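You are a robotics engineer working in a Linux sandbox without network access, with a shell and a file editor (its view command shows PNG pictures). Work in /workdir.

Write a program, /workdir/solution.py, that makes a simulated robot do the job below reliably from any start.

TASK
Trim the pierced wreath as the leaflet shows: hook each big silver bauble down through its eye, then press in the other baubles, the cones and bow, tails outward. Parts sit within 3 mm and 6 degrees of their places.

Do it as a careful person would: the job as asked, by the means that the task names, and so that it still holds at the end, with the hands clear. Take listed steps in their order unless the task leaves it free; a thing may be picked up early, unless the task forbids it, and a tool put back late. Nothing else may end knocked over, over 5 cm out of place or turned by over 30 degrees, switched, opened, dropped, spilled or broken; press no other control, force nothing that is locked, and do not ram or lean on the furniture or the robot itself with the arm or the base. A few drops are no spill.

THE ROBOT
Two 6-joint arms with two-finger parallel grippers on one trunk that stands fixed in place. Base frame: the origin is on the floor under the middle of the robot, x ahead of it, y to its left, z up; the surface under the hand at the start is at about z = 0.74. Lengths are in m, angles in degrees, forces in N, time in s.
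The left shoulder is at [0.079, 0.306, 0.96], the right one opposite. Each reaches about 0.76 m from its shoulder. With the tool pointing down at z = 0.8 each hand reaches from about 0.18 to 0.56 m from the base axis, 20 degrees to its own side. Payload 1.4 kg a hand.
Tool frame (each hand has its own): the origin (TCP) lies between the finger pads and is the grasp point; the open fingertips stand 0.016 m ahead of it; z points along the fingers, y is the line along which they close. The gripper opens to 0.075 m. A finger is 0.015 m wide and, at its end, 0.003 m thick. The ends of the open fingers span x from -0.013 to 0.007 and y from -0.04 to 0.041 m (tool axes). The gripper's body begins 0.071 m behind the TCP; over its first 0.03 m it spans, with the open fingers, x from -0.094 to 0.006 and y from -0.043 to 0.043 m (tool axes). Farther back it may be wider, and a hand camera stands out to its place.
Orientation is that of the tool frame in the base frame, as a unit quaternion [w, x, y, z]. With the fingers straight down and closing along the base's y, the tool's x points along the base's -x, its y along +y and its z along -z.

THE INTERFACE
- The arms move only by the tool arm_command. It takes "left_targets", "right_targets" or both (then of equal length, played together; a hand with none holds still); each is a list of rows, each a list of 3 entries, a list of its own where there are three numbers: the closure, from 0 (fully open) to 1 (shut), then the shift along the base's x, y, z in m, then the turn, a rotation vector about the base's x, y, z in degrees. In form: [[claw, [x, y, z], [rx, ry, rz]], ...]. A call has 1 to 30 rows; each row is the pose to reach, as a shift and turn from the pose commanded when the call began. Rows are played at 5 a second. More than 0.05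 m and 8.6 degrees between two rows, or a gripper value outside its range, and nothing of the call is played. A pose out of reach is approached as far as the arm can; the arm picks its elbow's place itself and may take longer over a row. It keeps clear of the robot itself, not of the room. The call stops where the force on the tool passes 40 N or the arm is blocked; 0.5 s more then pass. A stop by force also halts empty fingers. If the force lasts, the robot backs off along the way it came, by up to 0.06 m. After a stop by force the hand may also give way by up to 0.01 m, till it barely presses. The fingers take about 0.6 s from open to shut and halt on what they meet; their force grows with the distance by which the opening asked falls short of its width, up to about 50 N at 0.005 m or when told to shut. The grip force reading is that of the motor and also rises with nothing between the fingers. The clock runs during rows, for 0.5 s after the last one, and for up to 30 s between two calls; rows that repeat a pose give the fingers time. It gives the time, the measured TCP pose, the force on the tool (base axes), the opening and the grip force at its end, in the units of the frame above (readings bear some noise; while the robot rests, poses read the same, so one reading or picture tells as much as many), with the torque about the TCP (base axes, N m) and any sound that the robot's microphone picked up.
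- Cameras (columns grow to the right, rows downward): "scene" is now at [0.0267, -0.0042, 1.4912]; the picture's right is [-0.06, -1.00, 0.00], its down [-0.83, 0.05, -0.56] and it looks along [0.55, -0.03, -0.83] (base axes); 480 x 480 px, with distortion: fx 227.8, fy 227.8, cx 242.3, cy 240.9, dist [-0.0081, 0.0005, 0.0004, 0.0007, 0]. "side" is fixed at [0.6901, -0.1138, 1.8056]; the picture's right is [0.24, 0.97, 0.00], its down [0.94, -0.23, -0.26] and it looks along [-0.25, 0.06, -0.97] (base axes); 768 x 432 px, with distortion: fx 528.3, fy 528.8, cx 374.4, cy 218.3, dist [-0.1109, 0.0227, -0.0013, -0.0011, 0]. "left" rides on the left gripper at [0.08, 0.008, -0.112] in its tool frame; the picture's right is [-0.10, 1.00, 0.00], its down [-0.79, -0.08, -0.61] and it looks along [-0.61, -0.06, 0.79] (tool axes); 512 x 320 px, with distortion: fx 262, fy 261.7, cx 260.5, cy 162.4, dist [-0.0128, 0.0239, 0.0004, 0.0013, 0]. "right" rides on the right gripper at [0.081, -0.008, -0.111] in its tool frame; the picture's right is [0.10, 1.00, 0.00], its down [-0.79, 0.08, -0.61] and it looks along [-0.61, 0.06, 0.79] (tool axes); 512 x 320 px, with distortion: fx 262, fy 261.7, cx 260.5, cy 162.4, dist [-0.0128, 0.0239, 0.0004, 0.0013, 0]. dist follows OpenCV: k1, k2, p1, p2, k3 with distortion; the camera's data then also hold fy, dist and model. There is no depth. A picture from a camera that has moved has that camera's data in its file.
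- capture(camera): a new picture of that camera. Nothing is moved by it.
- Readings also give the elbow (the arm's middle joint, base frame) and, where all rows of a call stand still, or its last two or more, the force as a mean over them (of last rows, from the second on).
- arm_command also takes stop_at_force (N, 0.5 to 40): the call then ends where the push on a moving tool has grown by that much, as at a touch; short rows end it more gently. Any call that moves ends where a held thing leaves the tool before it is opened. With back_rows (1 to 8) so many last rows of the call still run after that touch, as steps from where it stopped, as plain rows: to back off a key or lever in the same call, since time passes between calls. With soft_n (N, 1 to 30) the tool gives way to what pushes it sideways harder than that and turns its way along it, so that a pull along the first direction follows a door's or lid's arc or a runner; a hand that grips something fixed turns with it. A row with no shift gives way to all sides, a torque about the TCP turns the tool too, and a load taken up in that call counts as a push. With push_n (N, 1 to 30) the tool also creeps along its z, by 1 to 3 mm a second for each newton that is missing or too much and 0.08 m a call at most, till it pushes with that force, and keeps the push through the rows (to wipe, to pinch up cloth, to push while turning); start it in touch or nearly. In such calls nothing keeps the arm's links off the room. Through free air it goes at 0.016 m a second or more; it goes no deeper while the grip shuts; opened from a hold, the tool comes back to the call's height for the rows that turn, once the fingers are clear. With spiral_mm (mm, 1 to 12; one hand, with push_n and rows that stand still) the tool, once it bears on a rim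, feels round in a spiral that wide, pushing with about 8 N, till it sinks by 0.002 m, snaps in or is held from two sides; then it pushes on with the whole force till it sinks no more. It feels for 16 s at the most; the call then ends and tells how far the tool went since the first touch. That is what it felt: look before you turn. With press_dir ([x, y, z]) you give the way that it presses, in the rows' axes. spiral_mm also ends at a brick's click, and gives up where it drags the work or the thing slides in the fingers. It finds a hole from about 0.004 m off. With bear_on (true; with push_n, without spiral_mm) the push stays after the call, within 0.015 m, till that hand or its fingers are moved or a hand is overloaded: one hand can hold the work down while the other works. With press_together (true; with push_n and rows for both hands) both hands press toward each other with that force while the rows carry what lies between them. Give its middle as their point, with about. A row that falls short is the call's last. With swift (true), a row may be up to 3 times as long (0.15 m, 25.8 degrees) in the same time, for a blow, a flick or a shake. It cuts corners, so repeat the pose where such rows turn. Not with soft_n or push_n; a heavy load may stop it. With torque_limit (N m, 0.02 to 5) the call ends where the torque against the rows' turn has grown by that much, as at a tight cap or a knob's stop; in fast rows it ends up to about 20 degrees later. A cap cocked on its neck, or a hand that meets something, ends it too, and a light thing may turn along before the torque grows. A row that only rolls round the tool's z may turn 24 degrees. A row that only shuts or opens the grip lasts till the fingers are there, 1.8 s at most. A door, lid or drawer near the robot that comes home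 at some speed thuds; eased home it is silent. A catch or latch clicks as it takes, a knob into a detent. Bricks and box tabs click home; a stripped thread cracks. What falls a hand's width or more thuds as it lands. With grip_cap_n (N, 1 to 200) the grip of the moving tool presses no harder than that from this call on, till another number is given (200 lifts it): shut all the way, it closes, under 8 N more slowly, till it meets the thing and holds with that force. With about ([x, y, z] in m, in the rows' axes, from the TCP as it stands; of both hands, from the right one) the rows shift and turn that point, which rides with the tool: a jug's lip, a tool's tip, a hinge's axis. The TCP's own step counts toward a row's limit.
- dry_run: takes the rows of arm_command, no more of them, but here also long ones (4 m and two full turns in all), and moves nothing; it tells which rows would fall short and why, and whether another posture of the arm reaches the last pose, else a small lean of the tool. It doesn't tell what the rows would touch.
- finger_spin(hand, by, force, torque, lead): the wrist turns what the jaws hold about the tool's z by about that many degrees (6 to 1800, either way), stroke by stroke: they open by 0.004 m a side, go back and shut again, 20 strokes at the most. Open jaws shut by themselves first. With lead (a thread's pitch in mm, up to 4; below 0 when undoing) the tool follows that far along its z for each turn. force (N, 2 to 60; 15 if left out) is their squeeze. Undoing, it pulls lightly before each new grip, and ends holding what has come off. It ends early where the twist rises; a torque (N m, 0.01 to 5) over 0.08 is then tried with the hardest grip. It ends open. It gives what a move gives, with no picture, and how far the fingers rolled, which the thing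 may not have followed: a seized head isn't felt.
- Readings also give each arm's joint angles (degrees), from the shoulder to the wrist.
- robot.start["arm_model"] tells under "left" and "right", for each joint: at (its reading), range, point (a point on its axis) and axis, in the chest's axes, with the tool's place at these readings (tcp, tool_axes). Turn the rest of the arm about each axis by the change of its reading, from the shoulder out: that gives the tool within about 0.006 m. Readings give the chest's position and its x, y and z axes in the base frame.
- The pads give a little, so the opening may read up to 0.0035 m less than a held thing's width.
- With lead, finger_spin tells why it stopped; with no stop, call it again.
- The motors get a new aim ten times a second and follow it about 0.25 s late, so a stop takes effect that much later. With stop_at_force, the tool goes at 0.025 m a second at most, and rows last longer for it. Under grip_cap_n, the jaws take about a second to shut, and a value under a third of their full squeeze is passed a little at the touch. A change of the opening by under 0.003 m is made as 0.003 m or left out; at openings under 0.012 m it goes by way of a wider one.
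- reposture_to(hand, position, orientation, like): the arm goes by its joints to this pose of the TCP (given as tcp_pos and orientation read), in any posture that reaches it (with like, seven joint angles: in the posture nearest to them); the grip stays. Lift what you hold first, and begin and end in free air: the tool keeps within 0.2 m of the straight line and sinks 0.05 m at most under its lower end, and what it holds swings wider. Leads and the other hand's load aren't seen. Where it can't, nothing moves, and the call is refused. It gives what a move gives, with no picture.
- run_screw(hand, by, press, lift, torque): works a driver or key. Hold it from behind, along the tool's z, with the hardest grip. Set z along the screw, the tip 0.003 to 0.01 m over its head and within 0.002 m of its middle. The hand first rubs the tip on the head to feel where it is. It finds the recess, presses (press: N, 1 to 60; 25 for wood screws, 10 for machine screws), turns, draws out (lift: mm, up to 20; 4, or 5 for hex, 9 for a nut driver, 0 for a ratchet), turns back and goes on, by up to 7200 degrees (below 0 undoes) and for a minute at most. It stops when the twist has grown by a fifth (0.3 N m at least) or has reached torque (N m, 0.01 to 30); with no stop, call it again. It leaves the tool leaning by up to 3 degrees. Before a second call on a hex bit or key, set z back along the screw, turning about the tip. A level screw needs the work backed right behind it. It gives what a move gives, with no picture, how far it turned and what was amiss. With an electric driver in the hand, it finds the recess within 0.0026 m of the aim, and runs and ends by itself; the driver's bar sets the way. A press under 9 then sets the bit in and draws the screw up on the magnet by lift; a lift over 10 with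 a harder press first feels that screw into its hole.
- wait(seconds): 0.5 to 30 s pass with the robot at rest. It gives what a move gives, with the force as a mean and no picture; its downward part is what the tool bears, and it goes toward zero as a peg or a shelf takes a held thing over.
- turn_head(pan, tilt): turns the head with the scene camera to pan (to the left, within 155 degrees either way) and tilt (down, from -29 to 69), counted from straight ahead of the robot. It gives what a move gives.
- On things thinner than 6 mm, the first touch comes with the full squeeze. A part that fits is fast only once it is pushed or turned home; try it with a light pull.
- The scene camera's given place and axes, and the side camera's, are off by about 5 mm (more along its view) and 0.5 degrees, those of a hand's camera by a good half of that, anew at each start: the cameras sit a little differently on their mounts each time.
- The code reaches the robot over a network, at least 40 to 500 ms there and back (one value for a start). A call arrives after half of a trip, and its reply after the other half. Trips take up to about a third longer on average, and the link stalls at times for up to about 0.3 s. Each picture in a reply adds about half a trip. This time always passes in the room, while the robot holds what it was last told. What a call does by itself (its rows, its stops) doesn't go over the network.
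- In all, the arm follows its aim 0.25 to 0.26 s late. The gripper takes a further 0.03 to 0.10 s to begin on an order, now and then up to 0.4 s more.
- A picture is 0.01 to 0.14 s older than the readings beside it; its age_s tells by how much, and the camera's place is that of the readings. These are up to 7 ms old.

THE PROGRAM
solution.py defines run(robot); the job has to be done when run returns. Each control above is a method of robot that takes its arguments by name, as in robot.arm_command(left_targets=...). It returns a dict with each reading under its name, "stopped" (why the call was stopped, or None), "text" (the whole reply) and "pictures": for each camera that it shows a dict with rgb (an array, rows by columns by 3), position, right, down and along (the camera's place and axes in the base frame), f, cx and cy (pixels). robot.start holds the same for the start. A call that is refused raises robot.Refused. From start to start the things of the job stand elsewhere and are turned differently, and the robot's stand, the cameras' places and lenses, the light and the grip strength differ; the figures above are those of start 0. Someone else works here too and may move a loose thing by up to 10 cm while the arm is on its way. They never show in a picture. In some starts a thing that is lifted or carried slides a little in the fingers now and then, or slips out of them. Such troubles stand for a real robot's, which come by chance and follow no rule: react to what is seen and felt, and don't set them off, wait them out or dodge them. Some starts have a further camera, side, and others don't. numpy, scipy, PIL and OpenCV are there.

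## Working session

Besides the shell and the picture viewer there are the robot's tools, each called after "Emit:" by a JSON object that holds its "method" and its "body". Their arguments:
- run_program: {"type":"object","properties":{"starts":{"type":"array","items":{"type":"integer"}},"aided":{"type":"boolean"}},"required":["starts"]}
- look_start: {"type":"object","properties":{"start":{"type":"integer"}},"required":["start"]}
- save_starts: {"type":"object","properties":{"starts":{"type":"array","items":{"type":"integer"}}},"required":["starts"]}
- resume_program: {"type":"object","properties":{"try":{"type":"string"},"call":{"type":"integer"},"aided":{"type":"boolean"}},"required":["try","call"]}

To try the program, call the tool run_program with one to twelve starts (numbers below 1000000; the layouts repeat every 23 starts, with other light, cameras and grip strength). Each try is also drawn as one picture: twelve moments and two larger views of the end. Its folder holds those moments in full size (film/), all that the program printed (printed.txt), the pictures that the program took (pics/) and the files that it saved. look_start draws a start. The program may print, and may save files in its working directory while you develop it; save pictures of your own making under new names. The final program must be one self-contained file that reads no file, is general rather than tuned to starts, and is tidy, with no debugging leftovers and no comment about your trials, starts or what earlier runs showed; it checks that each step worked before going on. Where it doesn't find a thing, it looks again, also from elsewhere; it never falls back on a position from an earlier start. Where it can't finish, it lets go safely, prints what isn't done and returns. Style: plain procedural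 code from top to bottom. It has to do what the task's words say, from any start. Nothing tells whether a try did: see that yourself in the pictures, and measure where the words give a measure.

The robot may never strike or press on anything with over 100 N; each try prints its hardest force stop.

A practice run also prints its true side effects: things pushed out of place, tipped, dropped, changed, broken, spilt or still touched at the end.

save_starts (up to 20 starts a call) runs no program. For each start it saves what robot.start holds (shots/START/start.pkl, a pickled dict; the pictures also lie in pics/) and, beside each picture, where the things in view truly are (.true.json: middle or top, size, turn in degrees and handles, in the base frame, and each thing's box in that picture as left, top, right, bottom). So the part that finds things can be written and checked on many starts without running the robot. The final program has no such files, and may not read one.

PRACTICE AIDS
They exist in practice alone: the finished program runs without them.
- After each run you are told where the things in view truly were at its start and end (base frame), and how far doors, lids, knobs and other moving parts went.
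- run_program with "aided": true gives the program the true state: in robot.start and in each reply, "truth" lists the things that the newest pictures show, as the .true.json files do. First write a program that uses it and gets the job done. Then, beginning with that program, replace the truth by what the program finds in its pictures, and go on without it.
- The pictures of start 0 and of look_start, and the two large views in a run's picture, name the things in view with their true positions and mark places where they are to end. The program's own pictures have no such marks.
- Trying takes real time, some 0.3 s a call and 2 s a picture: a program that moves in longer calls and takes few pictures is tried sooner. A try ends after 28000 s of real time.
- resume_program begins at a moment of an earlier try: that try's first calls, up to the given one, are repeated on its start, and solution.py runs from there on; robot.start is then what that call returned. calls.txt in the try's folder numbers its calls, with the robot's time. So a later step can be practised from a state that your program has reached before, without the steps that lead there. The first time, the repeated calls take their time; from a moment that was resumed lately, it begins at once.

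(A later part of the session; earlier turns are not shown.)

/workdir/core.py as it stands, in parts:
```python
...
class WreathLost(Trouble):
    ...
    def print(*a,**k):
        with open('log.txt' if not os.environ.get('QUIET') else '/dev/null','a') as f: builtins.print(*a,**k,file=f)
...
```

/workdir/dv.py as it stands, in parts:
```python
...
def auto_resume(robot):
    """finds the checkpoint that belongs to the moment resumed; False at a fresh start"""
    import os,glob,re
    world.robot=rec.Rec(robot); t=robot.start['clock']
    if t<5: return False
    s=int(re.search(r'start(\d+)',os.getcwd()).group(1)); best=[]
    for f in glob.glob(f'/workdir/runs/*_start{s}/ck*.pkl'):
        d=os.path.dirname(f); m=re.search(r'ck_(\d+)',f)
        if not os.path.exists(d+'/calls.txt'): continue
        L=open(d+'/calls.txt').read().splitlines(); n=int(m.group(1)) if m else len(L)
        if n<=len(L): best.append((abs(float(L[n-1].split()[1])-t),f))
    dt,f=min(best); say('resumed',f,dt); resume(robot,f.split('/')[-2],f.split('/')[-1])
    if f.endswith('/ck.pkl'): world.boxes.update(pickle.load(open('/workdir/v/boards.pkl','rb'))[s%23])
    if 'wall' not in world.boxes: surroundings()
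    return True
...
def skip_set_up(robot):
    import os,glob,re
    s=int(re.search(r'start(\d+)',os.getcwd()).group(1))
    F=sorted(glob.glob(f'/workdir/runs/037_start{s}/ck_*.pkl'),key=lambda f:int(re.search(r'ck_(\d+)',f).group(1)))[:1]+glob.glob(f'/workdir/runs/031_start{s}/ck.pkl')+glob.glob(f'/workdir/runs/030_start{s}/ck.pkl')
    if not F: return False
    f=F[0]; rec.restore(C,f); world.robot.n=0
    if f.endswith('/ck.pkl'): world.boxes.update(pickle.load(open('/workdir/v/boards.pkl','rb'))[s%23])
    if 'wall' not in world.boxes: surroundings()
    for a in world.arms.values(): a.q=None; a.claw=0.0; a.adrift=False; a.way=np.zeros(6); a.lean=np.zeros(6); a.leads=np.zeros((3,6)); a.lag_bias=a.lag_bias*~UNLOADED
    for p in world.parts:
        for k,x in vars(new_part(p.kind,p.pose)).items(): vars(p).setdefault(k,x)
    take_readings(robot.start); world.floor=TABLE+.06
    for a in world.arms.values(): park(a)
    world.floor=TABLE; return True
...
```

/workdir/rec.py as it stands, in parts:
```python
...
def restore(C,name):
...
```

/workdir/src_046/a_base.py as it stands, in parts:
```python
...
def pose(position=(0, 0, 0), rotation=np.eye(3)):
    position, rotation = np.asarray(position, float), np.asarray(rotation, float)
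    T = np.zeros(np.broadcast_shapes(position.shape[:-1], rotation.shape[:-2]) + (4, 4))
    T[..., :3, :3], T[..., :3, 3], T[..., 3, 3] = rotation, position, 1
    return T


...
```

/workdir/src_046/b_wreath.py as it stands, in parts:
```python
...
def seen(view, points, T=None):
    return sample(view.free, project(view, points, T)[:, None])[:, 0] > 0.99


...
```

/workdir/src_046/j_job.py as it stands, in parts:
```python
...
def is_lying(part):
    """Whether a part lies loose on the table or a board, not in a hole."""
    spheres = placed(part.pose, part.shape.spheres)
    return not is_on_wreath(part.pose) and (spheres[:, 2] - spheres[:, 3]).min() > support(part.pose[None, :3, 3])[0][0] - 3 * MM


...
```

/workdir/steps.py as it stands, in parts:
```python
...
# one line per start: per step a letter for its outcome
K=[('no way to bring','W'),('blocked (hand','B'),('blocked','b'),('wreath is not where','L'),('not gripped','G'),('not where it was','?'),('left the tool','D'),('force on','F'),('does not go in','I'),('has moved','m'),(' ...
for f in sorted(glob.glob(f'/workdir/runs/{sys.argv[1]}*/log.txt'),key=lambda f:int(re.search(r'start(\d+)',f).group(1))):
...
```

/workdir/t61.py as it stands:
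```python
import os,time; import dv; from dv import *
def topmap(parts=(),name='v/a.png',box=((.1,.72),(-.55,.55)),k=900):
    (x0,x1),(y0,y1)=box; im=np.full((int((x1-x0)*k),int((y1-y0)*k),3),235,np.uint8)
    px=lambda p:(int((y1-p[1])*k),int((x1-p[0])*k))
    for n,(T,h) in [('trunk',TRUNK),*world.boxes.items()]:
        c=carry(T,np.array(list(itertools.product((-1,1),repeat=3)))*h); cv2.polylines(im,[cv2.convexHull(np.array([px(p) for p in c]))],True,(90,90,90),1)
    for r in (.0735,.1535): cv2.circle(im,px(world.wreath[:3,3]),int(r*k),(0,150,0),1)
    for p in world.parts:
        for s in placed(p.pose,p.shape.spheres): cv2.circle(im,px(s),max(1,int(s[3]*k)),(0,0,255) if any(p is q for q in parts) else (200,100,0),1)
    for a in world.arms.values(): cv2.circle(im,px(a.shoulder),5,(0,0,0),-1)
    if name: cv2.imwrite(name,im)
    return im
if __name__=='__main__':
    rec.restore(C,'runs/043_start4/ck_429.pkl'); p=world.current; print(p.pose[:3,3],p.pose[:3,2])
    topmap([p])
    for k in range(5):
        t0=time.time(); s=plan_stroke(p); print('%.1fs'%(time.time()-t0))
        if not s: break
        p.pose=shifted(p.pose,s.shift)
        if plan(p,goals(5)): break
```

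```bash
cd /workdir && python3 lg.py 046_start27 1011 1200 f | cut -c1-200; python3 lg.py 046_start29 1044 1100 f | cut -c1-200
```

```text
S 10 n 1011 t 2349
 examine gold [282.2 -286.7 787.8] z [0.04 -0.29 0.95] [156 0] [157 0] proof 0 T280,-288,782/-90/0
 examine gold [282 -286.8 787.4] z [0.04 -0.29 0.95] [225 0] [237 0] proof 0 T280,-288,782/-90/0
 off [-157.9 -437.1 -2.1 -0 0 -0] False False
 plan cost 2.3 edges 20002 legs [(R,42,41,1.2),(put,0,41,1.2)]
 before the grip [-0.1 -0.3 -0.1 0 0 0] [56 0] [73 0]
 at grip [0.5 -0.1 0.8 -0.1 -0.5 0.4] n=1025 F [-0.9 -1.2 1.3] gap 50.4 [snap]
   ~gold 280,-289,782/-90/0>279,-288,783/-90/4 n1026
 closed on 41.8 n=1026 F [-1.4 -0.9 1.9] gap 40.6 [snap]
   ~gold 279,-288,783/-90/4>438,150,814/-164/4 n1034
 in hand [-1.1 1 0.7 3 -0.4 -1.6] [47 26] [58 38] proof 39 doubt [0.5 1] T418,-367,758/-162/58
   ~gold 438,150,814/-164/4>441,147,800/-164/1 n1042
 above [0 0.2 0.3 0.5 0.2 -0.7] n=1043 F [0.6 1.2 -0.1] gap 40.6
   ~gold 441,147,800/-164/1>440,145,794/-163/2 n1044
 sunk [0.2 0.3 2.6 0.6 0.1 -0.7] stays 0.4 n=1046 F [-3.7 -6.6 0.9] gap 40.6
   ~gold 440,145,794/-163/2>440,145,786/-163/2 n1047
 bears 2 [0.1 0.5 -0.1 0.8 -0 -0.7] n=1048 F [-2.7 -4.5 3.1] gap 40.6
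 press 8 n=1049 F [-3.9 -4.6 9] gap 40.6
   ~gold 440,145,786/-163/2>441,145,784/-163/2 n1050
the right arm stopped: stopped in row 8 (right hand): the arm was blocked; the commanded pose is now the measured one
S 10 n 1054 t 2438
   ~eyed 526,28,789/-178/111>527,30,789/-178/111 n1057
S 10 n 1059 t 2448
 examine gold [440.1 150.1 789.2] z [-0.01 0.01 1] [155 0] [160 0] proof 0 T440,145,784/-163/0
 examine gold [440.1 150.2 789.3] z [-0.01 0.01 1] [229 0] [240 0] proof 0 T440,145,784/-163/0
 off [0.1 -0.2 -0.2 -0 0 -0] True False
 before the grip [-0.1 -0.3 -0 -0 -0 0] [73 0] [77 0]
 poke from [-1 0.6 -2.2 0.1 0.1 -0.3] n=1076 F [1.9 -1 -3.5] gap 15.9
 press 8 n=1081 F [0 -0.2 10.8] gap 15.6
 press 14 n=1082 F [-3.3 2.1 16.1] gap 15.6
 press 20 n=1083 F [-0.7 0 22.3] gap 15.6
 press 26 n=1084 F [1.7 -1 27.5] gap 15.6
 press 32 n=1085 F [-0.7 -0.1 33.4] gap 15.6
S 10 n 1089 t 2514
 examine gold [440.3 149.8 788.7] z [0 -0.01 1] [130 0] [153 0] proof 0 T440,145,784/-163/0
 examine gold [440.2 150 788.8] z [0 -0 1] [202 0] [233 0] proof 0 T440,145,784/-163/0
 off [0.3 -0.4 -0.7 -0 0 -0] True True
S 11 n 1096 t 2528
 examine gold [426.1 -362.6 759.5] z [0.81 0.29 0.52] [141 30] [141 45] proof 44 T418,-367,758/-162/58
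 off [-83.3 -466 -28.5 -19.8 55.5 0] False False
 plan cost 2.3 edges 13376 legs [(R,42,12,1.0),(put,0,52,1.3)]
 before the grip [-1.1 -0.4 -0.1 0.1 0 -0.2] [73 19] [73 20]
 at grip [0.8 -0 -0.7 -0.4 -0.1 0.1] n=1113 F [-1.3 -0.2 0.3] gap 50.4
   ~gold 418,-367,758/-162/58>417,-366,759/-160/58 n1114
 closed on 41.8 n=1114 F [-1.8 -0.7 -1] gap 40.6
   ~gold 417,-366,759/-160/58>504,104,810/-166/1 n1118
the wreath is not where it was
   ~gold 504,104,810/-166/1>192,-503,1035/115/31 n1120
 wreath again [0.8 0.6] [415.8 39.7] [416.5 40.8]
S 11 n 1123 t 2592
 plan cost 1.2 edges 12549 legs [(put,0,52,1.3)]
   ~gold 192,-503,1035/115/31>505,98,812/-166/1 n1128
 in hand [1.5 0.3 -0.1 -2 0.1 -0.1] [66 41] [80 43] proof 78 doubt [0.6 0.8] T440,-74,784/135/0
   ~gold 505,98,812/-166/1>511,98,800/-167/2 n1132
 above [-0.3 -0.1 0.6 0 0.2 0.1] n=1134 F [1.8 1.1 -1] gap 40.6
   ~gold 511,98,800/-167/2>510,97,794/-167/1 n1136
 sunk [0.3 0.4 2.8 0.2 0.1 0.1] stays 0.2 n=1137 F [-1.8 -2.2 1.8] gap 40.6
   ~wreath 416,35,757/-90/0>417,37,756/-90/0 n1138
   ~red 322,-26,784/30/1>324,-26,784/30/0 n1138
   ~hook 405,-71,769/-96/0>406,-69,769/-96/0 n1138
   ~red+ 506,-30,784/165/2>508,-28,784/165/0 n1138
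   ~gold 439,-74,784/135/0>441,-73,784/135/0 n1138
   ~eyed 370,-66,788/70/113>371,-64,788/70/113 n1139
   ~gold+ 510,97,794/-167/1>511,98,793/-167/1 n1139
 bears 2 [-0.6 -0.5 -6.9 -0 0.3 -0] n=1139 F [-0.1 0.6 3.9] gap 40.6
   ~eyed 371,137,788/108/116>372,137,788/109/116 n1141
   ~eyed+ 371,-64,788/70/113>370,-65,788/70/113 n1141
   ~eyed++ 527,30,789/-178/111>527,29,789/-178/111 n1141
   ~gold 441,145,784/-163/2>441,145,784/-163/0 n1141
   ~hook 406,151,769/-98/0>407,151,770/-98/0 n1141
   ~red 323,99,784/-95/2>324,99,784/-95/0 n1141
   ~hook+ 406,-69,769/-96/0>405,-70,769/-96/0 n1141
   ~red+ 508,-28,784/165/0>508,-29,784/165/0 n1141
   ~gold+ 511,98,793/-167/1>510,97,785/-167/1 n1141
 bears 4 [0.8 1 1.4 0.4 -0.1 -0.1] n=1141 F [1.6 1.5 5.5] gap 40.6
 press 8 n=1142 F [-3.1 -2.4 10.6] gap 40.6
the right arm stopped: stopped in row 8 (right hand): the arm was blocked; the commanded pose is now the measured one
S 11 n 1147 t 2641
S 11 n 1152 t 2651
 examine gold [509.2 101.5 789] z [-0 -0 1] [153 0] [160 0] proof 0 T510,97,784/-167/0
 examine gold [509.1 101.3 788.8] z [-0 -0 1] [205 0] [240 0] proof 0 T510,97,784/-167/0
 off [0.1 -0.4 -0.7 -0 -0 -0] True False
 before the grip [-0.1 0.1 -0 -0 -0 0] [74 0] [77 0]
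 poke from [-1.2 0.5 -3.6 0.1 0.6 0] n=1170 F [0.8 0.4 -0.8] gap 15.9
 press 8 n=1174 F [-2.4 1.2 11.6] gap 15.6
 press 14 n=1175 F [-4.1 1.6 16.3] gap 15.6
 press 20 n=1176 F [0.2 -0.3 22.4] gap 15.6
 press 26 n=1177 F [0.9 -0.5 28.9] gap 15.6
the left arm stopped: stopped in row 4 (left hand): the arm was blocked (hand on something outside); the commanded pose is now the measured one
S 11 n 1182 t 2713
 examine gold [509.3 101.4 789.7] z [0 -0 1] [143 0] [154 0] proof 0 T510,97,784/-166/0
 examine gold [509.1 101.5 789.9] z [0 -0.01 1] [221 0] [233 0] proof 0 T510,97,784/-166/0
 off [0 -0.3 0.4 -0 -0 -0] True False
 plan cost 2 edges 2816 legs [(L,42,9,1.0),(put,0,9,1.0)]
 before the grip [0.1 0.2 -0 0 -0 -0] [70 0] [80 0]
 at grip [-0.8 -0.1 0.8 -0.3 -1 -0.3] n=1197 F [-1.9 1.4 -1.9] gap 50.7
   ~eyed 370,-65,788/70/113>371,-64,789/70/113 n1198
   ~gold 441,145,784/-163/0>442,146,785/-163/0 n1198
 closed on 41.8 n=1198 F [7 -2 -0.4] gap 40.6
   ~red 324,99,784/-95/0>325,100,785/-95/0 n1199
 turned [-0.6 0.3 -1.3 0.2 -0.5 -0.2] n=1199 F [3.8 -1.4 -0.4] gap 40.3
   ~red 325,100,785/-95/0>324,99,784/-95/0 n1200
 press 8 n=1201 F [6.2 -4.1 12.3] gap 40.3
 press 14 n=1202 F [0.3 -0.4 16.6] gap 40.3
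 press 20 n=1203 F [1.1 -0.4 22.9] gap 40.3
 press 26 n=1204 F [-3.1 1.2 27.7] gap 40.3
the left arm stopped: stopped in row 5 (left hand): the arm was blocked; the commanded pose is now the measured one
S 6 n 1044 t 2109
 examine red [441.8 -164.4 787.2] z [-0.01 0.24 0.97] [135 0] [153 0] proof 0 T442,-167,782/-90/0
 examine red [441.7 -164.2 786.5] z [-0 0.23 0.97] [192 0] [233 0] proof 0 T442,-167,782/-90/0
 off [-147 -180.4 -3 0 0 -0] False False
 plan cost 2.3 edges 12099 legs [(R,41,41,1.2),(put,0,41,1.1)]
 before the grip [-0.2 0.5 0 0 0 0] [57 0] [73 0]
 at grip [-0 0.1 -0.7 -0.1 -0.1 0.1] n=1056 F [-0.6 0.8 -1.4] gap 49.8 [snap]
 closed on 40.6 n=1057 F [-1.2 -0.3 0.4] gap 40.6 [snap]
   ~red 442,-167,782/-90/0>589,13,815/-91/2 n1059
 in hand [0.1 -0.1 -1 0.3 -0 -0.1] [45 28] [65 40] proof 26 doubt [0.4 0.9] T321,-199,758/100/58
   ~red 589,13,815/-91/2>592,14,801/-91/1 n1071
 above [0.2 -0 -0.1 -0 0.1 -0.1] n=1071 F [-2.9 -2 2.4] gap 40.6
   ~red 592,14,801/-91/1>591,13,794/-91/1 n1072
 sunk [0.8 -0.1 2.7 0.1 -0.1 -0.2] stays 0.3 n=1074 F [-7.1 -3.1 2.4] gap 40.6
   ~red 591,13,794/-91/1>591,14,786/-91/1 n1075
 bears 2 [0.6 -0.4 0.2 0.1 -0.1 -0.2] n=1076 F [5.8 1.9 5.7] gap 40.6
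 press 8 n=1077 F [5.1 1.4 11.7] gap 40.6
   ~red 591,14,786/-91/1>591,14,784/-91/1 n1078
the right arm stopped: stopped in row 8 (right hand): the arm was blocked; the commanded pose is now the measured one
S 6 n 1082 t 2180
S 6 n 1087 t 2190
 examine red [589.1 16.9 789.4] z [-0.01 0 1] [116 0] [146 0] proof 0 T591,14,784/-91/0
 examine red [588.9 16.5 789.3] z [-0.01 0 1] [180 0] [221 0] proof 0 T591,14,784/-91/0
 off [0.2 0.2 -0.2 0 0 -0] True False
 before the grip [0.8 0.3 -0 -0 0 -0] [21 0] [70 0]
the red part has moved
S 6 n 1099 t 2224
 examine red [589.4 16.2 789.3] z [0 -0 1] [132 0] [155 0] proof 0 T591,14,784/-91/0
 examine red [589.5 16.2 789] z [-0.72 0.17 0.67] [173 12] [229 13] proof 13 T591,14,784/-91/0
the wreath is not where it was
 wreath again [0.9 0.8] [499 81.7] [498.1 82.1]
```

```bash
cd /workdir && sed -n '1047,1053p;1081,1085p;1174,1178p' runs/046_start27/calls.txt | cut -c1-260; grep -n "STIFFNESS =" src/*.py; cat rec.py | head -60
```

```text
1047 2426.3 s arm_command
1048 2428.3 s arm_command
1049 2430.8 s arm_command
1050 2433.7 s arm_command
1051 2435.0 s wait
1052 2436.0 s reposture_to
1053 2437.0 s reposture_to
1081 2497.6 s arm_command
1082 2499.4 s arm_command
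1083 2501.2 s arm_command
1084 2503.0 s arm_command
1085 2504.8 s arm_command
1174 2701.4 s arm_command
1175 2703.4 s arm_command
1176 2705.4 s arm_command
1177 2707.4 s arm_command
1178 2708.8 s arm_command
src/a_base.py:118:STIFFNESS = np.array([80, 80, 80, 10, 10, 10.0])
# development wrapper: records every call and reply
import pickle,time,cv2,copy,numpy as np
class TimeUp(Exception): pass
class Rec:
    def __init__(s,robot): s.robot=robot; s.start=robot.start; s.Refused=robot.Refused; s.log=[]; s.truth=robot.start.get('truth'); s.n=0; s.last=robot.start; s.clock=0; s.known=[]; s.limit=1e9
    def __getattr__(s,name):
        f=getattr(s.robot,name)
        def g(**kw):
            s.n+=1; r=f(**kw)
            if r.get('truth'): s.truth=r['truth']; s.watch()
            if s.clock>s.limit: s.limit=1e9; raise TimeUp()
            s.last=r; s.clock=r.get('clock',s.clock)
            return r
        return g
    def watch(s):
        T=s.truth; d=lambda a,b:np.linalg.norm(np.subtract(a['centre'],b['centre']))+1e3*(a['name']!=b['name'])
        K=list(s.known); new=[]
        for t in T:
            k=min(K,key=lambda k:d(k,t),default=None)
            if k is not None and d(k,t)<.0016 and abs(k['tilt']-t['tilt'])<3: K.remove(k)
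            else: new.append(t)
        for t in new:
            k=min(K,key=lambda k:d(k,t),default=None); total={'pierced wreath':1,'velvet bow':1,'stemmed pine cone':2}.get(t['name'],3)
            if k is not None and d(k,t)<10 and (d(k,t)<.02 or sum(x['name']==t['name'] for x in s.known)>=total):
                K.remove(k); s.known.remove(k)
                with open('log.txt','a') as f: print('      MOVED',t['name'].split()[-2:],k['centre'],k['yaw'],k['tilt'],'->',t['centre'],t['yaw'],t['tilt'],'n',s.n,file=f)
            s.known.append(t)
def packview(v):
    d={k:x for k,x in vars(v).items() if k not in('rgb','free','arm') and isinstance(x,(np.ndarray,float,int,str))}
    d['gains']=v.arm.gains if v.arm else np.ones(3,np.float32); d['rgb']=cv2.imencode('.png',np.clip(v.rgb/d['gains']-11.5,0,255).astype(np.uint8))[1]; d['free']=cv2.imencode('.png',v.free.astype(np.uint8))[1]; d['arm']=v.arm.name if v.arm else None
    return d
def unpackview(d,C):
    v=C.Record(**d); v.cues={}; v.slack=d.get('slack',1); v.rgb=(cv2.imdecode(d['rgb'],1).astype(np.float32)+12)*d.get('gains',np.float32(1)); v.free=cv2.imdecode(d['free'],0).astype(np.float32); v.arm=C.world.arms.get(d['arm']); return v
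def checkpoint(C,name,extra=None,only=None):
    """pickles the world; views are packed, shapes go by name"""
    class P(pickle.Pickler):
        def persistent_id(s,o):
            if isinstance(o,C.Record) and hasattr(o,'rgb'): return ('view',pickle.dumps(packview(o)))
            if isinstance(o,C.Record) and hasattr(o,'solids'): return ('shape',o.kind)
            if o is C.world.robot: return ('robot',0)
    keep=[(p,p.views) for p in C.world.parts if p is not only and p is not getattr(C.world,'current',None)]
    for p,v in keep: p.views=[]
    w=dict(vars(C.world))
    if only is not None: w.pop('surveyed',None)
    with open(name,'wb') as f: P(f).dump((w,C.world.robot.n,extra))
    for p,v in keep: p.views=v
def restore(C,name):
    views=[]
    class U(pickle.Unpickler):
        def persistent_load(s,k):
            if k[0]=='shape': return C.SHAPES[k[1]]
            if k[0]=='robot': return C.world.robot
            d=pickle.loads(k[1]); v=unpackview(d,C); views.append((v,d['arm'])); return v
    w,n,extra=U(open(name,'rb')).load()
    vars(C.world).update(w)
    for v,a in views: v.arm=C.world.arms.get(a)
    if C.world.robot is not None: C.world.robot.n=n
    return extra
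```

```bash
cd /workdir && cat > t63.py <<'E'
import glob,re,numpy as np,collections
rows=[]
for f in sorted(glob.glob('runs/046*/log.txt')):
    L=[l for l in open(f).read().splitlines() if 'MOVED' not in l]
    for i,l in enumerate(L):
        if 'blocked' in l:
            m=re.search(r'^\s+(press \d+|bears \S+|poke from|turned|\S+ \S+).* tool \[(.*?)\]',L[i-1]); arm=l.split()[1]
            if not m: rows.append((arm,'other',L[i-1][:50],0)); continue
            p=np.array(m.group(2).split(),float); sh=np.array([60,300 if arm=='left' else -300])
            rows.append((arm,m.group(1),'%d'%(np.hypot(*(p[:2]-sh))//20*20),'outside' in l))
for k,v in sorted(collections.Counter(rows).items()): print(k,v)
E
python3 t63.py
```

```text
('left', 'press 14', '460', False) 1
('left', 'press 14', '560', False) 7
('left', 'press 14', '560', True) 11
('left', 'press 14', '580', True) 4
('left', 'press 20', '500', True) 1
('left', 'press 26', '460', False) 5
('left', 'press 26', '460', True) 10
('left', 'press 26', '480', False) 2
('left', 'press 26', '480', True) 5
('left', 'press 26', '500', False) 2
('left', 'press 26', '500', True) 3
('left', 'press 8', '580', True) 5
('left', 'press 8', '600', False) 1
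('left', 'press 8', '600', True) 1
('right', 'bears 2.0', '640', False) 1
('right', 'bears 4.0', '640', False) 1
('right', 'press 14', '560', False) 1
('right', 'press 14', '560', True) 7
('right', 'press 14', '580', False) 1
('right', 'press 14', '580', True) 3
('right', 'press 26', '460', True) 1
('right', 'press 8', '460', False) 1
('right', 'press 8', '540', False) 1
('right', 'press 8', '560', False) 2
('right', 'press 8', '580', False) 5
('right', 'press 8', '580', True) 1
('right', 'press 8', '600', False) 7
('right', 'press 8', '620', False) 2
('right', 'press 8', '640', False) 1
```

```bash
cd /workdir && cat > t64.py <<'E'
import glob,re,sys,numpy as np
for f in sorted(glob.glob(f'runs/{sys.argv[1]}*/log.txt')):
    A=open(f).read().splitlines(); s=f.split('start')[1][:-8]; out=[]; cur=None
    for i,l in enumerate(A):
        m=re.search(r'closed on (\S+) t=(\d+) n=(\d+) tool \[(.*?)\].*gap (\S+)',l)
        if m:
            cur=(float(m.group(1)),int(m.group(2)),int(m.group(3)),np.array(m.group(4).split(),float),float(m.group(5)))
            k={19.4:'h',7.9:'b',41.8:'o',40.6:'o',26.5:'c',4.2:'s',19.5:'w'}.get(cur[0],'S'); out.append(' '+k if cur[3][2]<800 or k in 'Sow' else '>'+k)
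        if 'left the tool' in l:
            n=next((re.search(r' n (\d+) t (\d+)',x) for x in A[i:] if x.startswith('STEP')),None)
            out.append('[D%s +%ds n%s]'%(re.search(r'row (\d+)',l).group(1),int(n.group(2))-cur[1]-3,n.group(1)) if n else 'D')
        if 'not gripped' in l: out.append('(G%.0f)'%cur[4])
    print(s,''.join(out))
E
python3 t64.py 046
```

```text
23  S S S h h>b h h>b(G0)>b(G0)>b(G0)[D4 +39s n504] h[D2 +87s n674] o o o o o o o o
24  S S S S[D2 +130s n412][D2 +183s n435] h>b h h>b(G0)>b h[D3 +7s n701] o o o o o o o
25  S S S h h(G0) h>b(G0)>b h(G0) h>b h h(G1) h>b o o o o o o o s c s>c w w
26  S S S S h[D7 +7s n435][D3 +104s n486] h(G0) h(G0) h>b h>b h h>b S h[D7 +14s n896] h(G0) h(G0) h(G0)[D1 +97s n1047][D3 +369s n1195] h>b>b o o o o o o
27  S S S h h>b h[D4 +74s n400][D4 +132s n432] h(G0) h(G0) h h>b[D1 +126s n637] o o o o o o o o o s>c
28  S S S h h>b h h>b(G0)>b(G0)>b h h>b o o o o o o o o o o o s s>c s>c w o o
29  S S S S S S[D3 +109s n466] h h>b h h>b h(G0) h(G0) h(G0) h h[D6 +6s n905] h>b o o o o o o o o
30  S S S h>b h(G7) h>b o o o o o o o o o o o s s>c s>c w o o
31  S S S S S h h[D9 +28s n479] h(G0) h h>b h[D6 +17s n696] h[D2 +90s n776] h[D21 +10s n805] h>b h(G0) h>b b b o o
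32  S S S S h>b h h>b h h>b o o o o o o o o o o s>c s>c w o o
33  S S S h(G1) h(G0) h(G0) h h>b[D2 +105s n722][D3 +155s n750][D4 +197s n775] h(G1) h(G1) h>b[D2 +251s n1237][D4 +307s n1267][D2 +384s n1308][D4 +434s n1334] o o o o o o
34  S S S h>b h h[D3 +23s n435] h h>b o o o o o o o o
```

```bash
cd /workdir && python3 lg.py 046_start25 258 470 | cut -c1-170 | grep -v "^ off" | head -75
```

```text
S 3 n 258 t 568
 examine hook [228.5 -13.6 744] z [0.54 -0.84 0] [63 35 15] [74 36 16] proof 57 T221,0,744/33/90
 plan cost 6.6 edges 87501 legs [(L,19,12,1.4),(put,0,12,1.1),(L,19,17,1.3),(R,8,pass,1.4),(put,0,8,1.5)]
 before the grip [-0.7 0.1 -0 0 -0.1 0.2] [27 15 9] [33 18 9]
 at grip [0 -0.1 0.8 0.3 0.2 -0.1] n=273 gap 29.2
 closed on 19.4 n=274 gap 18.4
   ~hook 221,0,744/33/90>427,-53,748/154/90 n279
 above [0.5 -0.4 1.2 -0.3 -0.2 -0.2] n=280 gap 18.4
   ~hook 427,-53,748/154/90>427,-52,745/154/90 n282
 sunk [-0.1 -0.1 0 -0.2 -0 -0.2] stays -0 n=282 gap 18.4
 bears [-0 -0.2 -0.2 -0.2 -0.1 -0.2] n=283 gap 18.4
 left at [-0 0.2 0.2 0.2 0.1 0.2]
S 3 n 288 t 628
 examine hook [432.1 -39.6 743.9] z [0.43 0.9 -0.01] [84 36 18] [99 36 18] proof 90 T426,-52,744/155/90
 plan cost 3.9 edges 40695 legs [(L,19,10,1.1),(R,8,pass,1.5),(put,0,3,1.2)]
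 before the grip [-0.6 1 -0 0 -0 -0.1] [38 18 9] [40 18 9]
 at grip [-0 -0.2 -1.1 -0.2 -0.2 0.2] n=302 gap 28.4
   ~hook 427,-52,745/154/90>431,-43,755/-2/112 n303
 closed on 19.4 n=303 gap 0
   ~hook 431,-43,755/-2/112>435,-53,744/-45/90 n306
the hook part was not gripped as planned
S 3 n 308 t 666
 examine hook [445.1 -43.2 743.6] z [0.72 0.69 -0.04] [85 31 17] [102 35 18] proof 63 T435,-53,744/-45/90
 plan cost 3.9 edges 42183 legs [(L,19,5,1.4),(R,8,pass,1.3),(put,0,2,1.2)]
 before the grip [0.3 -0.2 0 0 -0 0.6] [38 18 7] [39 18 9]
 slid [-1.9 1.8 -3.1]
 at grip [1 -1.1 0.3 -0.1 -0.1 -0] n=325 gap 28
   ~hook 435,-53,744/-45/90>437,-49,744/-38/82 n326
 closed on 19.4 n=326 gap 17.6
   ~hook 437,-49,744/-38/82>421,-55,840/-162/40 n328
 to pass [2 -0 0.4 -1.2 0.6 1.1] [43 1 2] [43 1 2] proof 2 T421,-55,841/-162/40
   ~hook 421,-55,840/-162/40>428,-50,839/-162/41 n334
 at grip [0.6 0.3 0.1 -0 0.1 -0.1] n=335 gap 16.8
   ~hook 428,-50,839/-162/41>429,-48,839/-163/45 n336
 closed on 7.9 n=336 gap 0
   ~hook 429,-48,839/-163/45>428,-49,842/-164/42 n339
the hook part was not gripped as planned
S 3 n 341 t 733
 plan cost 2.3 edges 38683 legs [(R,8,pass,1.2),(put,0,6,1.1)]
   ~hook 428,-49,842/-164/42>422,-33,828/-168/51 n342
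 to pass [2.6 0.1 -4.3 -1 14.1 0.9] [49 3 3] [55 4 3] proof 6 T422,-33,829/-168/51
   ~hook 422,-33,828/-168/51>423,-34,830/-168/51 n347
 at grip [0.7 -0.4 1.2 0.1 -0.1 -0.1] n=349 gap 16
   ~hook 423,-34,830/-168/51>423,-34,829/-161/43 n350
 closed on 7.9 n=350 gap 7.2
S 3 n 355 t 758
 plan cost 1.2 edges 37729 legs [(put,0,6,1.2)]
   ~hook 423,-34,829/-161/43>408,-169,807/-96/1 n357
 in hand [-0.3 0.1 1.3 0 -0.3 0.9] [11 32 7] [13 35 9] proof 25 doubt [0.4 0.9] T409,-169,807/-96/1
 eye [-1.3 -1 -1.4] [111 17 27] [122 22 37] proof 14
   ~hook 408,-169,807/-96/1>409,-168,796/-95/1 n368
 above [0.2 0.1 -0 0.3 -0.6 -0] n=368 gap 7.2
   ~hook 409,-168,796/-95/1>407,-169,787/-95/1 n369
 sunk [0.6 1.1 3.7 0.4 -1 0.1] stays -0.7 n=369 gap 7.2
   ~hook 407,-169,787/-95/1>407,-169,778/-95/1 n370
 bears 2 [-0.5 0.4 -7.7 0.5 -1.1 0.5] n=371 gap 7.2
   ~hook 407,-169,778/-95/1>407,-169,775/-95/1 n372
 press 8 n=372 gap 7.2
   ~hook 407,-169,775/-95/1>407,-169,769/-95/1 n373
 press 14 n=373 gap 7.2 [snap]
 left at [0.6 -0.7 -0.8 -0.7 1.6 -0.6]
S 4 n 379 t 805
 examine hook [217.3 130.1 743.9] z [-0.99 0.15 -0.05] [103 32 14] [108 34 16] proof 58 T233,128,744/-101/90
 plan cost 4.4 edges 59350 legs [(R,19,13,1.3),(L,8,pass,2.1),(put,0,16,1.0)]
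 before the grip [1.1 0.1 0.1 0 0 -1.2] [31 17 9] [34 18 9]
 at grip [-0.5 0.1 0.3 1.3 -0.6 -0.5] n=395 gap 28 [snap]
   ~hook 233,128,744/-101/90>231,128,750/-91/90 n396
 closed on 19.4 n=396 gap 0 [snap]
   ~hook 231,128,750/-91/90>232,135,744/-106/90 n399
the hook part was not gripped as planned
S 4 n 401 t 850
 examine hook [212.2 149.1 732.3] z [-0.5 -0.21 0.84] [26 14 9] [37 18 9] proof 16 T232,135,744/-106/90
 examine hook [216.7 139.1 744.8] z [-0.96 0.28 0] [97 53 18] [119 54 23] proof 92 T232,135,744/-106/90
 plan cost 4.1 edges 62540 legs [(R,19,14,1.2),(L,8,pass,1.9),(put,0,13,1.0)]
 before the grip [-0.2 0.2 -0 0 0.1 0.1] [34 18 9] [34 18 9]
```

```bash
cd /workdir && cat > t65.py <<'E'
import glob,re,sys,numpy as np
R=[]
for f in sorted(glob.glob(f'runs/{sys.argv[1]}*/log.txt')):
    A=open(f).read().splitlines(); s=f.split('start')[1][:-8]
    for i,l in enumerate(A):
        m=re.search(r'closed on 19.4 t=(\d+) n=(\d+) tool \[(.*?)\] F \[(.*?)\].*gap (\S+)',l)
        if not m: continue
        p=np.array(m.group(3).split(),float)
        if p[2]>800: continue
        g=[x for x in A[max(i-12,0):i] if 'at grip' in x][-1]; miss=np.array(re.search(r'at grip \[(.*?)\]',g).group(1).split(),float); p0=np.array(re.search(r'tool \[(.*?)\]',g).group(1).split(),float)
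        pl=[x for x in A[:i] if 'plan cost' in x][-1]; leg=re.search(r"legs \[\('(.)', \d+, (\d+)",pl)
        ex=[x for x in A[:i] if 'examine' in x][-1]; t=re.search(r"'TRUE', (\[.*?\]), (\S+), (\d+)",ex); z=np.array(re.search(r' z \[(.*?)\]',ex).group(1).split(),float)
        R.append((float(m.group(5))>15,int(leg.group(2)),s,int(m.group(2)),leg.group(1),np.round(p0).astype(int),np.round(miss,1),round(p[2]-p0[2],1),t.group(3),z[2],m.group(5),sum('slid' in x for x in A[i-8:i])))
for r in sorted(R,key=lambda r:r[:2]): print(*r)
E
python3 t65.py 046 | sed 's/  */ /g; s/\[ /\[/g'
```

```text
False 0 33 500 L [287 130 763] [2.4 -0.8 -7. -3.3 -6.9 -0.3] 0.2 90 -0.0 0.0 2
False 1 25 514 R [281 94 756] [-1.2 -0.6 1. 1. -0.7 0.4] 0.0 90 0.04 0.8 0
False 1 27 482 L [248 145 775] [1. 0.2 0.3 0. -0.4 0. ] 0.6 180 -1.0 0.0 0
False 1 33 362 L [284 134 764] [4.5 -3.9 -7.5 -3.2 -6.2 -0.6] 0.1 90 0.01 0.8 2
False 1 33 429 L [285 130 763] [3.2 -1.3 -6.9 -4. -6.7 0.2] 0.1 90 -0.01 0.0 2
False 7 33 999 L [410 329 757] [-0.1 -1.8 0.5 -0.6 -0.9 -0. ] 0.0 90 0.01 0.7 0
False 10 25 303 L [425 -51 758] [-0. -0.2 -1.1 -0.2 -0.2 0.2] 0.1 90 -0.01 0.0 0
False 13 25 396 R [233 128 757] [-0.5 0.1 0.3 1.3 -0.6 -0.5] 0.5 90 -0.05 0.0 0
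False 15 31 1032 R [488 7 759] [-0.9 -0.9 -1.1 0.5 -0.7 0.1] 0.0 90 -0.03 0.0 0
False 16 26 960 R [487 -7 774] [-1.3 -0.7 -0.2 -0.1 0.1 0.2] 0.7 180 -1.0 0.3 0
False 20 26 923 R [479 -1 774] [-0.2 0.3 -0.9 0.8 -1.3 0.1] 0.0 180 -1.0 0.2 0
False 21 31 521 R [524 5 757] [-0.5 0.8 0.6 0.6 -1. 0. ] 1.5 90 0.02 0.0 1
False 22 30 350 L [592 169 757] [0. 0. 1.1 -0.2 -1.1 -0.1] 0.1 90 0.0 7.1 0
False 24 26 996 R [490 -15 773] [-0.6 -0.6 -0.5 0.9 -1.1 -0.1] 0.5 180 -1.0 0.3 0
False 27 27 460 R [265 149 773] [0.6 0. -1. 1.2 -0.6 -0. ] 4.4 180 -1.0 0.0 0
False 30 33 861 L [412 339 757] [-0.6 -1.4 0.4 -0.1 0.1 -0.4] 0.2 90 0.03 0.8 0
False 32 29 829 L [646 408 760] [-0.1 0. -2.4 0.2 -1.3 0.2] 0.0 90 0.02 0.0 0
False 36 29 734 L [656 429 756] [-1.4 -0.6 1.2 0.2 -0.9 -0.4] 6.7 90 -0.03 0.3 0
False 37 29 757 L [654 433 758] [0.2 -0.4 -0.8 0.3 -0.9 -0.3] 0.1 90 0.01 0.0 0
False 42 26 506 L [569 159 788] [-0.3 -0.6 -0.2 0.2 0.1 -0.3] 2.9 115 -0.38 0.0 0
False 49 26 523 L [570 169 782] [0.5 -0.2 0.5 0. -0.3 -0. ] 0.7 97 -0.13 0.0 0
True 0 23 636 L [315 233 755] [0.2 0.1 1. -0. -0.1 0.1] 0.0 90 0.02 18.4 0
True 0 24 608 R [323 -32 755] [-1.1 1.4 1. 1.1 -0.9 -0.4] 0.1 90 0.02 17.9 0
True 0 31 429 L [321 210 756] [-0.6 0.2 0.8 -0. -0.2 0.1] 0.0 90 -0.01 18.3 1
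True 0 34 382 L [353 199 755] [0.2 -0.3 1.2 -0. -0.1 0.2] 0.0 90 0.01 18.0 0
True 1 27 275 L [343 249 756] [-0.7 -0.1 1. 0. 0. -0.3] 0.0 90 -0.05 18.2 1
True 1 28 469 R [299 52 755] [0.6 0.8 1.4 1.2 -0.8 0.1] 0.0 90 0.05 18.0 0
True 1 31 629 L [395 301 784] [-0.9 -0. 0. 0.1 -0.1 -0.1] 0.1 90 0.02 17.8 0
True 1 32 468 L [455 293 756] [0. 0.3 0.5 0. -1.2 0.1] -0.1 90 -0.0 18.0 0
True 1 34 640 R [360 -114 755] [0.4 1. 1.4 0.8 -0.9 -0.1] 0.1 90 0.01 18.0 1
True 2 23 290 L [450 193 756] [-0.9 0. 0.6 -0.4 -1.3 0.2] 0.1 90 0.04 18.0 0
True 2 29 486 L [486 298 755] [-0.3 0. 1.3 0. -1.2 0.1] 0.0 90 -0.01 18.2 0
True 2 29 613 R [338 -45 755] [0.2 0.7 1.1 1.1 -1. 0.1] 0.1 90 0.07 18.2 0
True 3 29 515 L [331 200 756] [0.9 -0.2 0.3 -0. -0. -0.3] -0.0 90 -0.02 17.8 0
True 3 29 581 L [350 293 757] [-0.2 -0.5 -0.1 -0.1 0. -0.4] 0.2 90 0.02 18.2 0
True 3 33 611 R [304 99 755] [-0.9 -1.6 1.7 0.5 -0.4 -0.1] -0.0 90 0.02 17.8 0
True 3 33 653 L [318 111 755] [-0.5 0.7 1.4 -0.6 -1.1 0.2] -0.1 90 -0.02 17.9 0
True 4 23 436 R [362 -150 756] [0.4 -0.1 1.2 -0.1 -0.2 -0.1] -0.1 90 0.01 18.0 0
True 4 28 606 R [282 -141 756] [0.8 0.6 0.9 1.1 -1.4 -0.1] -0.0 90 -0.01 17.8 0
True 4 32 636 R [256 -42 755] [-1.1 1.6 1.6 1.6 -0.1 -0.3] 0.1 90 -0.03 17.8 1
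True 5 25 326 L [434 -52 757] [1. -1.1 0.3 -0.1 -0.1 -0. ] -0.0 90 -0.04 17.6 1
True 5 25 533 R [268 89 756] [0. -0.8 1.1 1. -0.5 -0.1] 0.1 90 -0.0 17.6 0
True 5 26 793 R [365 -98 756] [-0.5 0.7 1.4 0.7 -1.2 0.2] 0.0 90 0.02 18.0 0
True 5 28 434 L [271 229 756] [-1. 0.9 0.9 0.1 0.5 -0.3] 0.3 90 -0.01 18.0 0
True 5 32 504 R [397 83 754] [0.3 0.5 2.8 0.9 -0.8 0. ] 0.0 90 -0.01 18.0 0
True 5 32 590 L [560 453 758] [-0.5 -0.9 -1.3 -0. -1.3 -0.5] 0.0 90 0.01 18.0 0
True 5 34 325 L [427 187 756] [-0.4 -1.2 1. -0.4 -0. 0.3] 0.0 90 0.02 18.0 0
True 6 24 565 L [304 303 756] [-0.2 -0.3 0.8 -0.3 -0.3 0.4] 0.1 90 -0.02 18.2 0
True 6 27 527 L [225 353 757] [1.9 0.6 -0.1 0.5 -0.7 -0.1] 0.1 90 -0.02 18.2 1
True 6 28 368 L [377 115 755] [1.2 0.2 1.8 0. -0.1 0.1] -0.1 90 -0.0 17.8 0
True 6 30 288 L [264 -20 756] [1. -0.8 1.4 -0.6 -0.4 0. ] 0.1 90 -0.05 17.9 0
True 6 30 392 L [276 160 756] [1.7 -0.7 1.6 -0.4 -0.6 0.1] 0.1 90 0.03 18.0 0
True 6 31 728 L [333 323 757] [-0.4 0.7 0.3 0. -0.1 -0. ] 0.0 90 0.0 18.3 0
True 7 23 321 L [379 270 784] [0.8 -0.1 0.2 -0.1 -0. -0.1] 0.1 90 0.0 18.0 0
True 7 28 339 L [484 129 756] [1.4 -0.4 1.5 -0.4 -1.5 -0.2] 0.5 90 -0.01 18.0 0
True 8 27 309 L [282 350 785] [-1.2 0.1 -0.1 0.2 0. 0.1] 0.0 90 -0.03 17.9 0
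True 8 31 873 R [356 -111 757] [0.2 1.7 0.5 -0.2 -0.1 -0.2] 0.1 90 0.0 17.9 0
True 8 32 332 L [263 271 756] [1.6 0.2 0.8 0.1 -0.4 0.2] 0.0 90 -0.01 18.2 1
True 10 26 1213 L [429 176 757] [-0.6 0.7 0.7 -0.5 -1.4 0.2] 0.0 90 -0.04 18.0 0
True 10 27 567 R [394 56 755] [-0.1 0.5 2.1 1. -0.8 0.1] 0.0 90 -0.0 18.2 0
True 11 26 557 R [322 111 756] [0.8 0.9 2. 1.6 -1. 0.1] 0.1 90 0.01 18.0 0
True 11 31 465 L [427 329 785] [-0.9 -0.4 -0.2 0.1 -0.2 0. ] 0.1 90 -0.02 18.1 0
True 12 25 274 L [220 -1 757] [0. -0.1 0.8 0.3 0.2 -0.1] -0.1 90 0.0 18.4 0
True 12 27 363 L [213 230 757] [-1.8 0.3 0.8 0.2 0.8 -0.1] 0.1 90 -0.03 18.5 0
True 12 33 1101 L [383 328 757] [1.2 -1.4 0.7 -0.4 -0.6 -0.2] 0.1 90 -0.01 17.8 1
True 13 26 598 R [399 -138 756] [1. -0. 1.5 0.7 -1.4 0. ] 0.0 90 -0.04 17.9 0
True 13 31 1055 R [484 5 757] [1.2 -0.2 1.1 0.6 -1. -0.1] 0.1 90 -0.05 17.8 0
True 13 34 597 L [527 424 758] [-0.5 0.1 0.1 -0. -0. 0.1] 0.0 90 0.0 18.0 0
True 14 25 422 R [231 135 757] [-1.2 0.4 0.5 1.1 -0.2 -0.3] 0.3 90 0.0 17.6 0
True 14 25 479 L [218 219 757] [-1.1 0.8 0.8 0. 0.4 0.1] 0.1 90 -0.02 18.0 0
True 14 26 756 L [324 233 756] [0.6 -0.4 1.4 -0.2 -0.3 0.1] 0.0 90 -0.0 18.0 0
True 14 29 899 R [367 -91 756] [-0. 0.9 1.4 0.1 -0.1 0.1] 0.0 90 -0.02 18.2 0
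True 15 34 422 R [354 137 756] [-0.4 -0.4 2. -0.2 0. -0.3] 0.1 90 -0.02 18.0 1
True 16 31 799 R [340 148 757] [0.3 -0.8 0.5 1.2 -0.9 0.3] -0.1 90 -0.0 18.1 0
True 20 31 588 L [509 -1 756] [0.7 -0.2 1.8 -0.7 -1.2 0.1] 0.5 90 0.02 17.9 2
True 23 24 447 L [275 190 772] [-0. 0.2 -0.3 0.1 0.2 -0. ] -0.0 180 -1.0 18.2 0
True 23 24 695 L [622 365 760] [-2. -0. -1.9 -0. 0.1 -0.1] 0.0 90 -0.03 17.6 0
True 28 26 886 R [496 32 771] [0.2 -0.3 0.3 0.2 -0.2 0.1] 0.1 180 -1.0 17.9 0
True 30 28 569 L [371 336 757] [0.6 1. 1.3 0.5 -0.2 0.2] 0.0 90 -0.0 17.5 1
True 32 29 863 L [646 407 756] [0.1 0.2 1.4 0.2 -1. 0.5] 0.1 90 -0.02 18.2 0
True 34 29 1002 R [391 -11 792] [0.2 0.2 -0.4 -0.2 -0.1 -0.2] 0.2 130 -0.66 18.2 0
True 36 26 429 L [642 233 757] [-1.5 0.9 1. -0.2 0.3 -0. ] 0.2 90 -0.01 17.7 0
True 36 31 688 L [669 252 756] [0.6 0.2 1.3 0. -0.8 0.1] 0.4 90 -0.02 17.6 0
True 37 23 401 L [573 174 756] [0.2 -0.1 1.2 -0.1 -0.1 -0.1] 0.2 90 -0.01 17.7 0
```

```bash
cd /workdir && cat > t66.py <<'E'
from t61 import *
import glob,re
cases=[]
for f in sorted(glob.glob(f'runs/{sys.argv[1]}*/log.txt')):
    n=0; seen=set(); A=open(f).read().splitlines()
    for i,l in enumerate(A):
        if 'no way to bring' in l:
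            n=next((int(re.search(r' n (\d+)',x).group(1)) for x in A[i:] if x.startswith('STEP')),None)
            ex=[x for x in A[:i] if 'examine' in x][-1]; t=re.search(r"'TRUE', (\[.*?\]), (\S+), (\d+)",ex); e=tuple(np.round(np.array(re.search(r'\[(.*?)\]',ex).group(1).split(),float)/15))
            np_=[x for x in A[:i] if 'no plan' in x][-1]
            if (t.group(1)) not in seen and n: seen.add(t.group(1)); cases.append((f[:-8],n,t.groups(),np_))
ims=[]; C.print=lambda *a:None
for k,(d,n,t,np_) in enumerate(cases):
    F=min(glob.glob(d+'/ck_*.pkl'),key=lambda f:abs(int(re.search(r'ck_(\d+)',f).group(1))-n))
    rec.restore(C,F); p=world.current; c=p.pose[:3,3]
    say(k,F[5:],np.round(c*1e3),'z',p.pose[:3,2],'y',np.round(p.pose[2,1],2),t,np_[10:],'strokes',p.strokes,'lying',is_lying(p))
    im=topmap([p],None,((c[0]-.1,c[0]+.1),(c[1]-.1,c[1]+.1)),1200)[:238,:238]; cv2.putText(im,str(k),(3,18),0,.6,(0,0,0),2); ims.append(cv2.copyMakeBorder(im,1,1,1,1,0))
ims+=[ims[0]*0]*(-len(ims)%6); cv2.imwrite('v/a.png',np.vstack([np.hstack(ims[i:i+6]) for i in range(0,len(ims),6)]))
E
python3 t66.py 046 | sed 's/  */ /g; s/\[ /\[/g'
```

```text
0 046_start23/ck_524.pkl [571. -19. 744.] z [-0.15 -0.99 0. ] y -1.0 ('[0.574, -0.009, 0.744]', '-7.0', '89') at start 0 at goal 34336 strokes 1 lying True
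1 046_start23/ck_582.pkl [569. -30. 744.] z [0.98 0.21 0. ] y -1.0 ('[0.555, -0.038, 0.744]', '102.0', '90') at start 0 at goal 7266 strokes 5 lying True
2 046_start23/ck_623.pkl [569. -34. 744.] z [0.93 0.37 -0. ] y -1.0 ('[0.556, -0.044, 0.744]', '112.0', '90') at start 0 at goal 6868 strokes 7 lying True
3 046_start23/ck_679.pkl [361. 143. 747.] z [-0.37 -0.81 -0.45] y 0.01 ('[0.369, 0.152, 0.755]', '172.0', '115') at start 429 at goal 6645 strokes 1 lying True
4 046_start24/ck_865.pkl [720. 345. 744.] z [0.96 0.3 -0. ] y 1.0 ('[0.705, 0.34, 0.744]', '-70.0', '90') at start 0 at goal 10770 strokes 1 lying True
5 046_start24/ck_942.pkl [683. 336. 747.] z [0.3 0.95 -0. ] y -1.0 ('[0.678, 0.321, 0.744]', '-17.0', '90') at start 0 at goal 10609 strokes 1 lying True
6 046_start26/ck_383.pkl [669. 213. 734.] z [0.87 -0.49 0. ] y -1.0 ('[0.652, 0.234, 0.744]', '62.0', '90') at start 0 at goal 2620 strokes 0 lying False
7 046_start26/ck_491.pkl [570. 147. 770.] z [-0.53 -0.76 -0.37] y 0.83 ('[0.576, 0.159, 0.778]', '61.0', '115') at start 0 at goal 2790 strokes 1 lying True
8 046_start26/ck_938.pkl [492. -3. 746.] z [0.01 -0. -1. ] y -0.01 ('[0.491, -0.002, 0.762]', '74.0', '180') at start 138 at goal 3344 strokes 2 lying True
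9 046_start26/ck_980.pkl [498. -10. 746.] z [-0.01 0. -1. ] y 0.01 ('[0.497, -0.009, 0.762]', '72.0', '180') at start 188 at goal 3607 strokes 3 lying True
10 046_start26/ck_1012.pkl [505. -19. 746.] z [-0. 0. -1.] y 0.0 ('[0.504, -0.017, 0.762]', '67.0', '180') at start 203 at goal 3912 strokes 4 lying True
11 046_start26/ck_1078.pkl [529. 186. 740.] z [-0.73 -0.68 -0. ] y -1.0 ('[0.536, 0.197, 0.744]', '-48.0', '90') at start 0 at goal 31246 strokes 2 lying False
12 046_start27/ck_444.pkl [256. 152. 746.] z [0. 0. -1.] y -0.0 ('[0.259, 0.149, 0.762]', '17.0', '180') at start 343 at goal 40584 strokes 1 lying True
13 046_start27/ck_652.pkl [262. 131. 746.] z [0.01 -0.03 -1. ] y 0.01 ('[0.263, 0.127, 0.762]', '72.0', '180') at start 0 at goal 23815 strokes 3 lying True
14 046_start30/ck_360.pkl [597. 168. 748.] z [0.9 -0.14 -0.42] y -0.01 ('[0.584, 0.17, 0.755]', '-82.0', '115') at start 158 at goal 44756 strokes 1 lying True
15 046_start31/ck_533.pkl [541. -29. 728.] z [-0.78 -0.62 0. ] y 1.0 ('[0.532, -0.005, 0.744]', '132.0', '90') at start 0 at goal 31342 strokes 1 lying False
16 046_start31/ck_825.pkl [465. 47. 748.] z [0.85 0.52 -0.12] y -0.5 ('[0.454, 0.039, 0.751]', '-39.0', '99') at start 0 at goal 33313 strokes 1 lying True
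17 046_start31/ck_987.pkl [496. -15. 744.] z [-0.92 0.39 0. ] y -1.0 ('[0.511, -0.018, 0.744]', '-113.0', '89') at start 0 at goal 5151 strokes 1 lying True
18 046_start31/ck_1290.pkl [476. 34. 744.] z [0.39 0.92 0. ] y 1.0 ('[0.471, 0.02, 0.744]', '-23.0', '90') at start 0 at goal 5493 strokes 1 lying True
19 046_start34/ck_926.pkl [459. -0. 746.] z [0.01 0. -1. ] y -0.01 ('[0.459, 0.001, 0.762]', '86.0', '180') at start 27 at goal 7435 strokes 1 lying True
```

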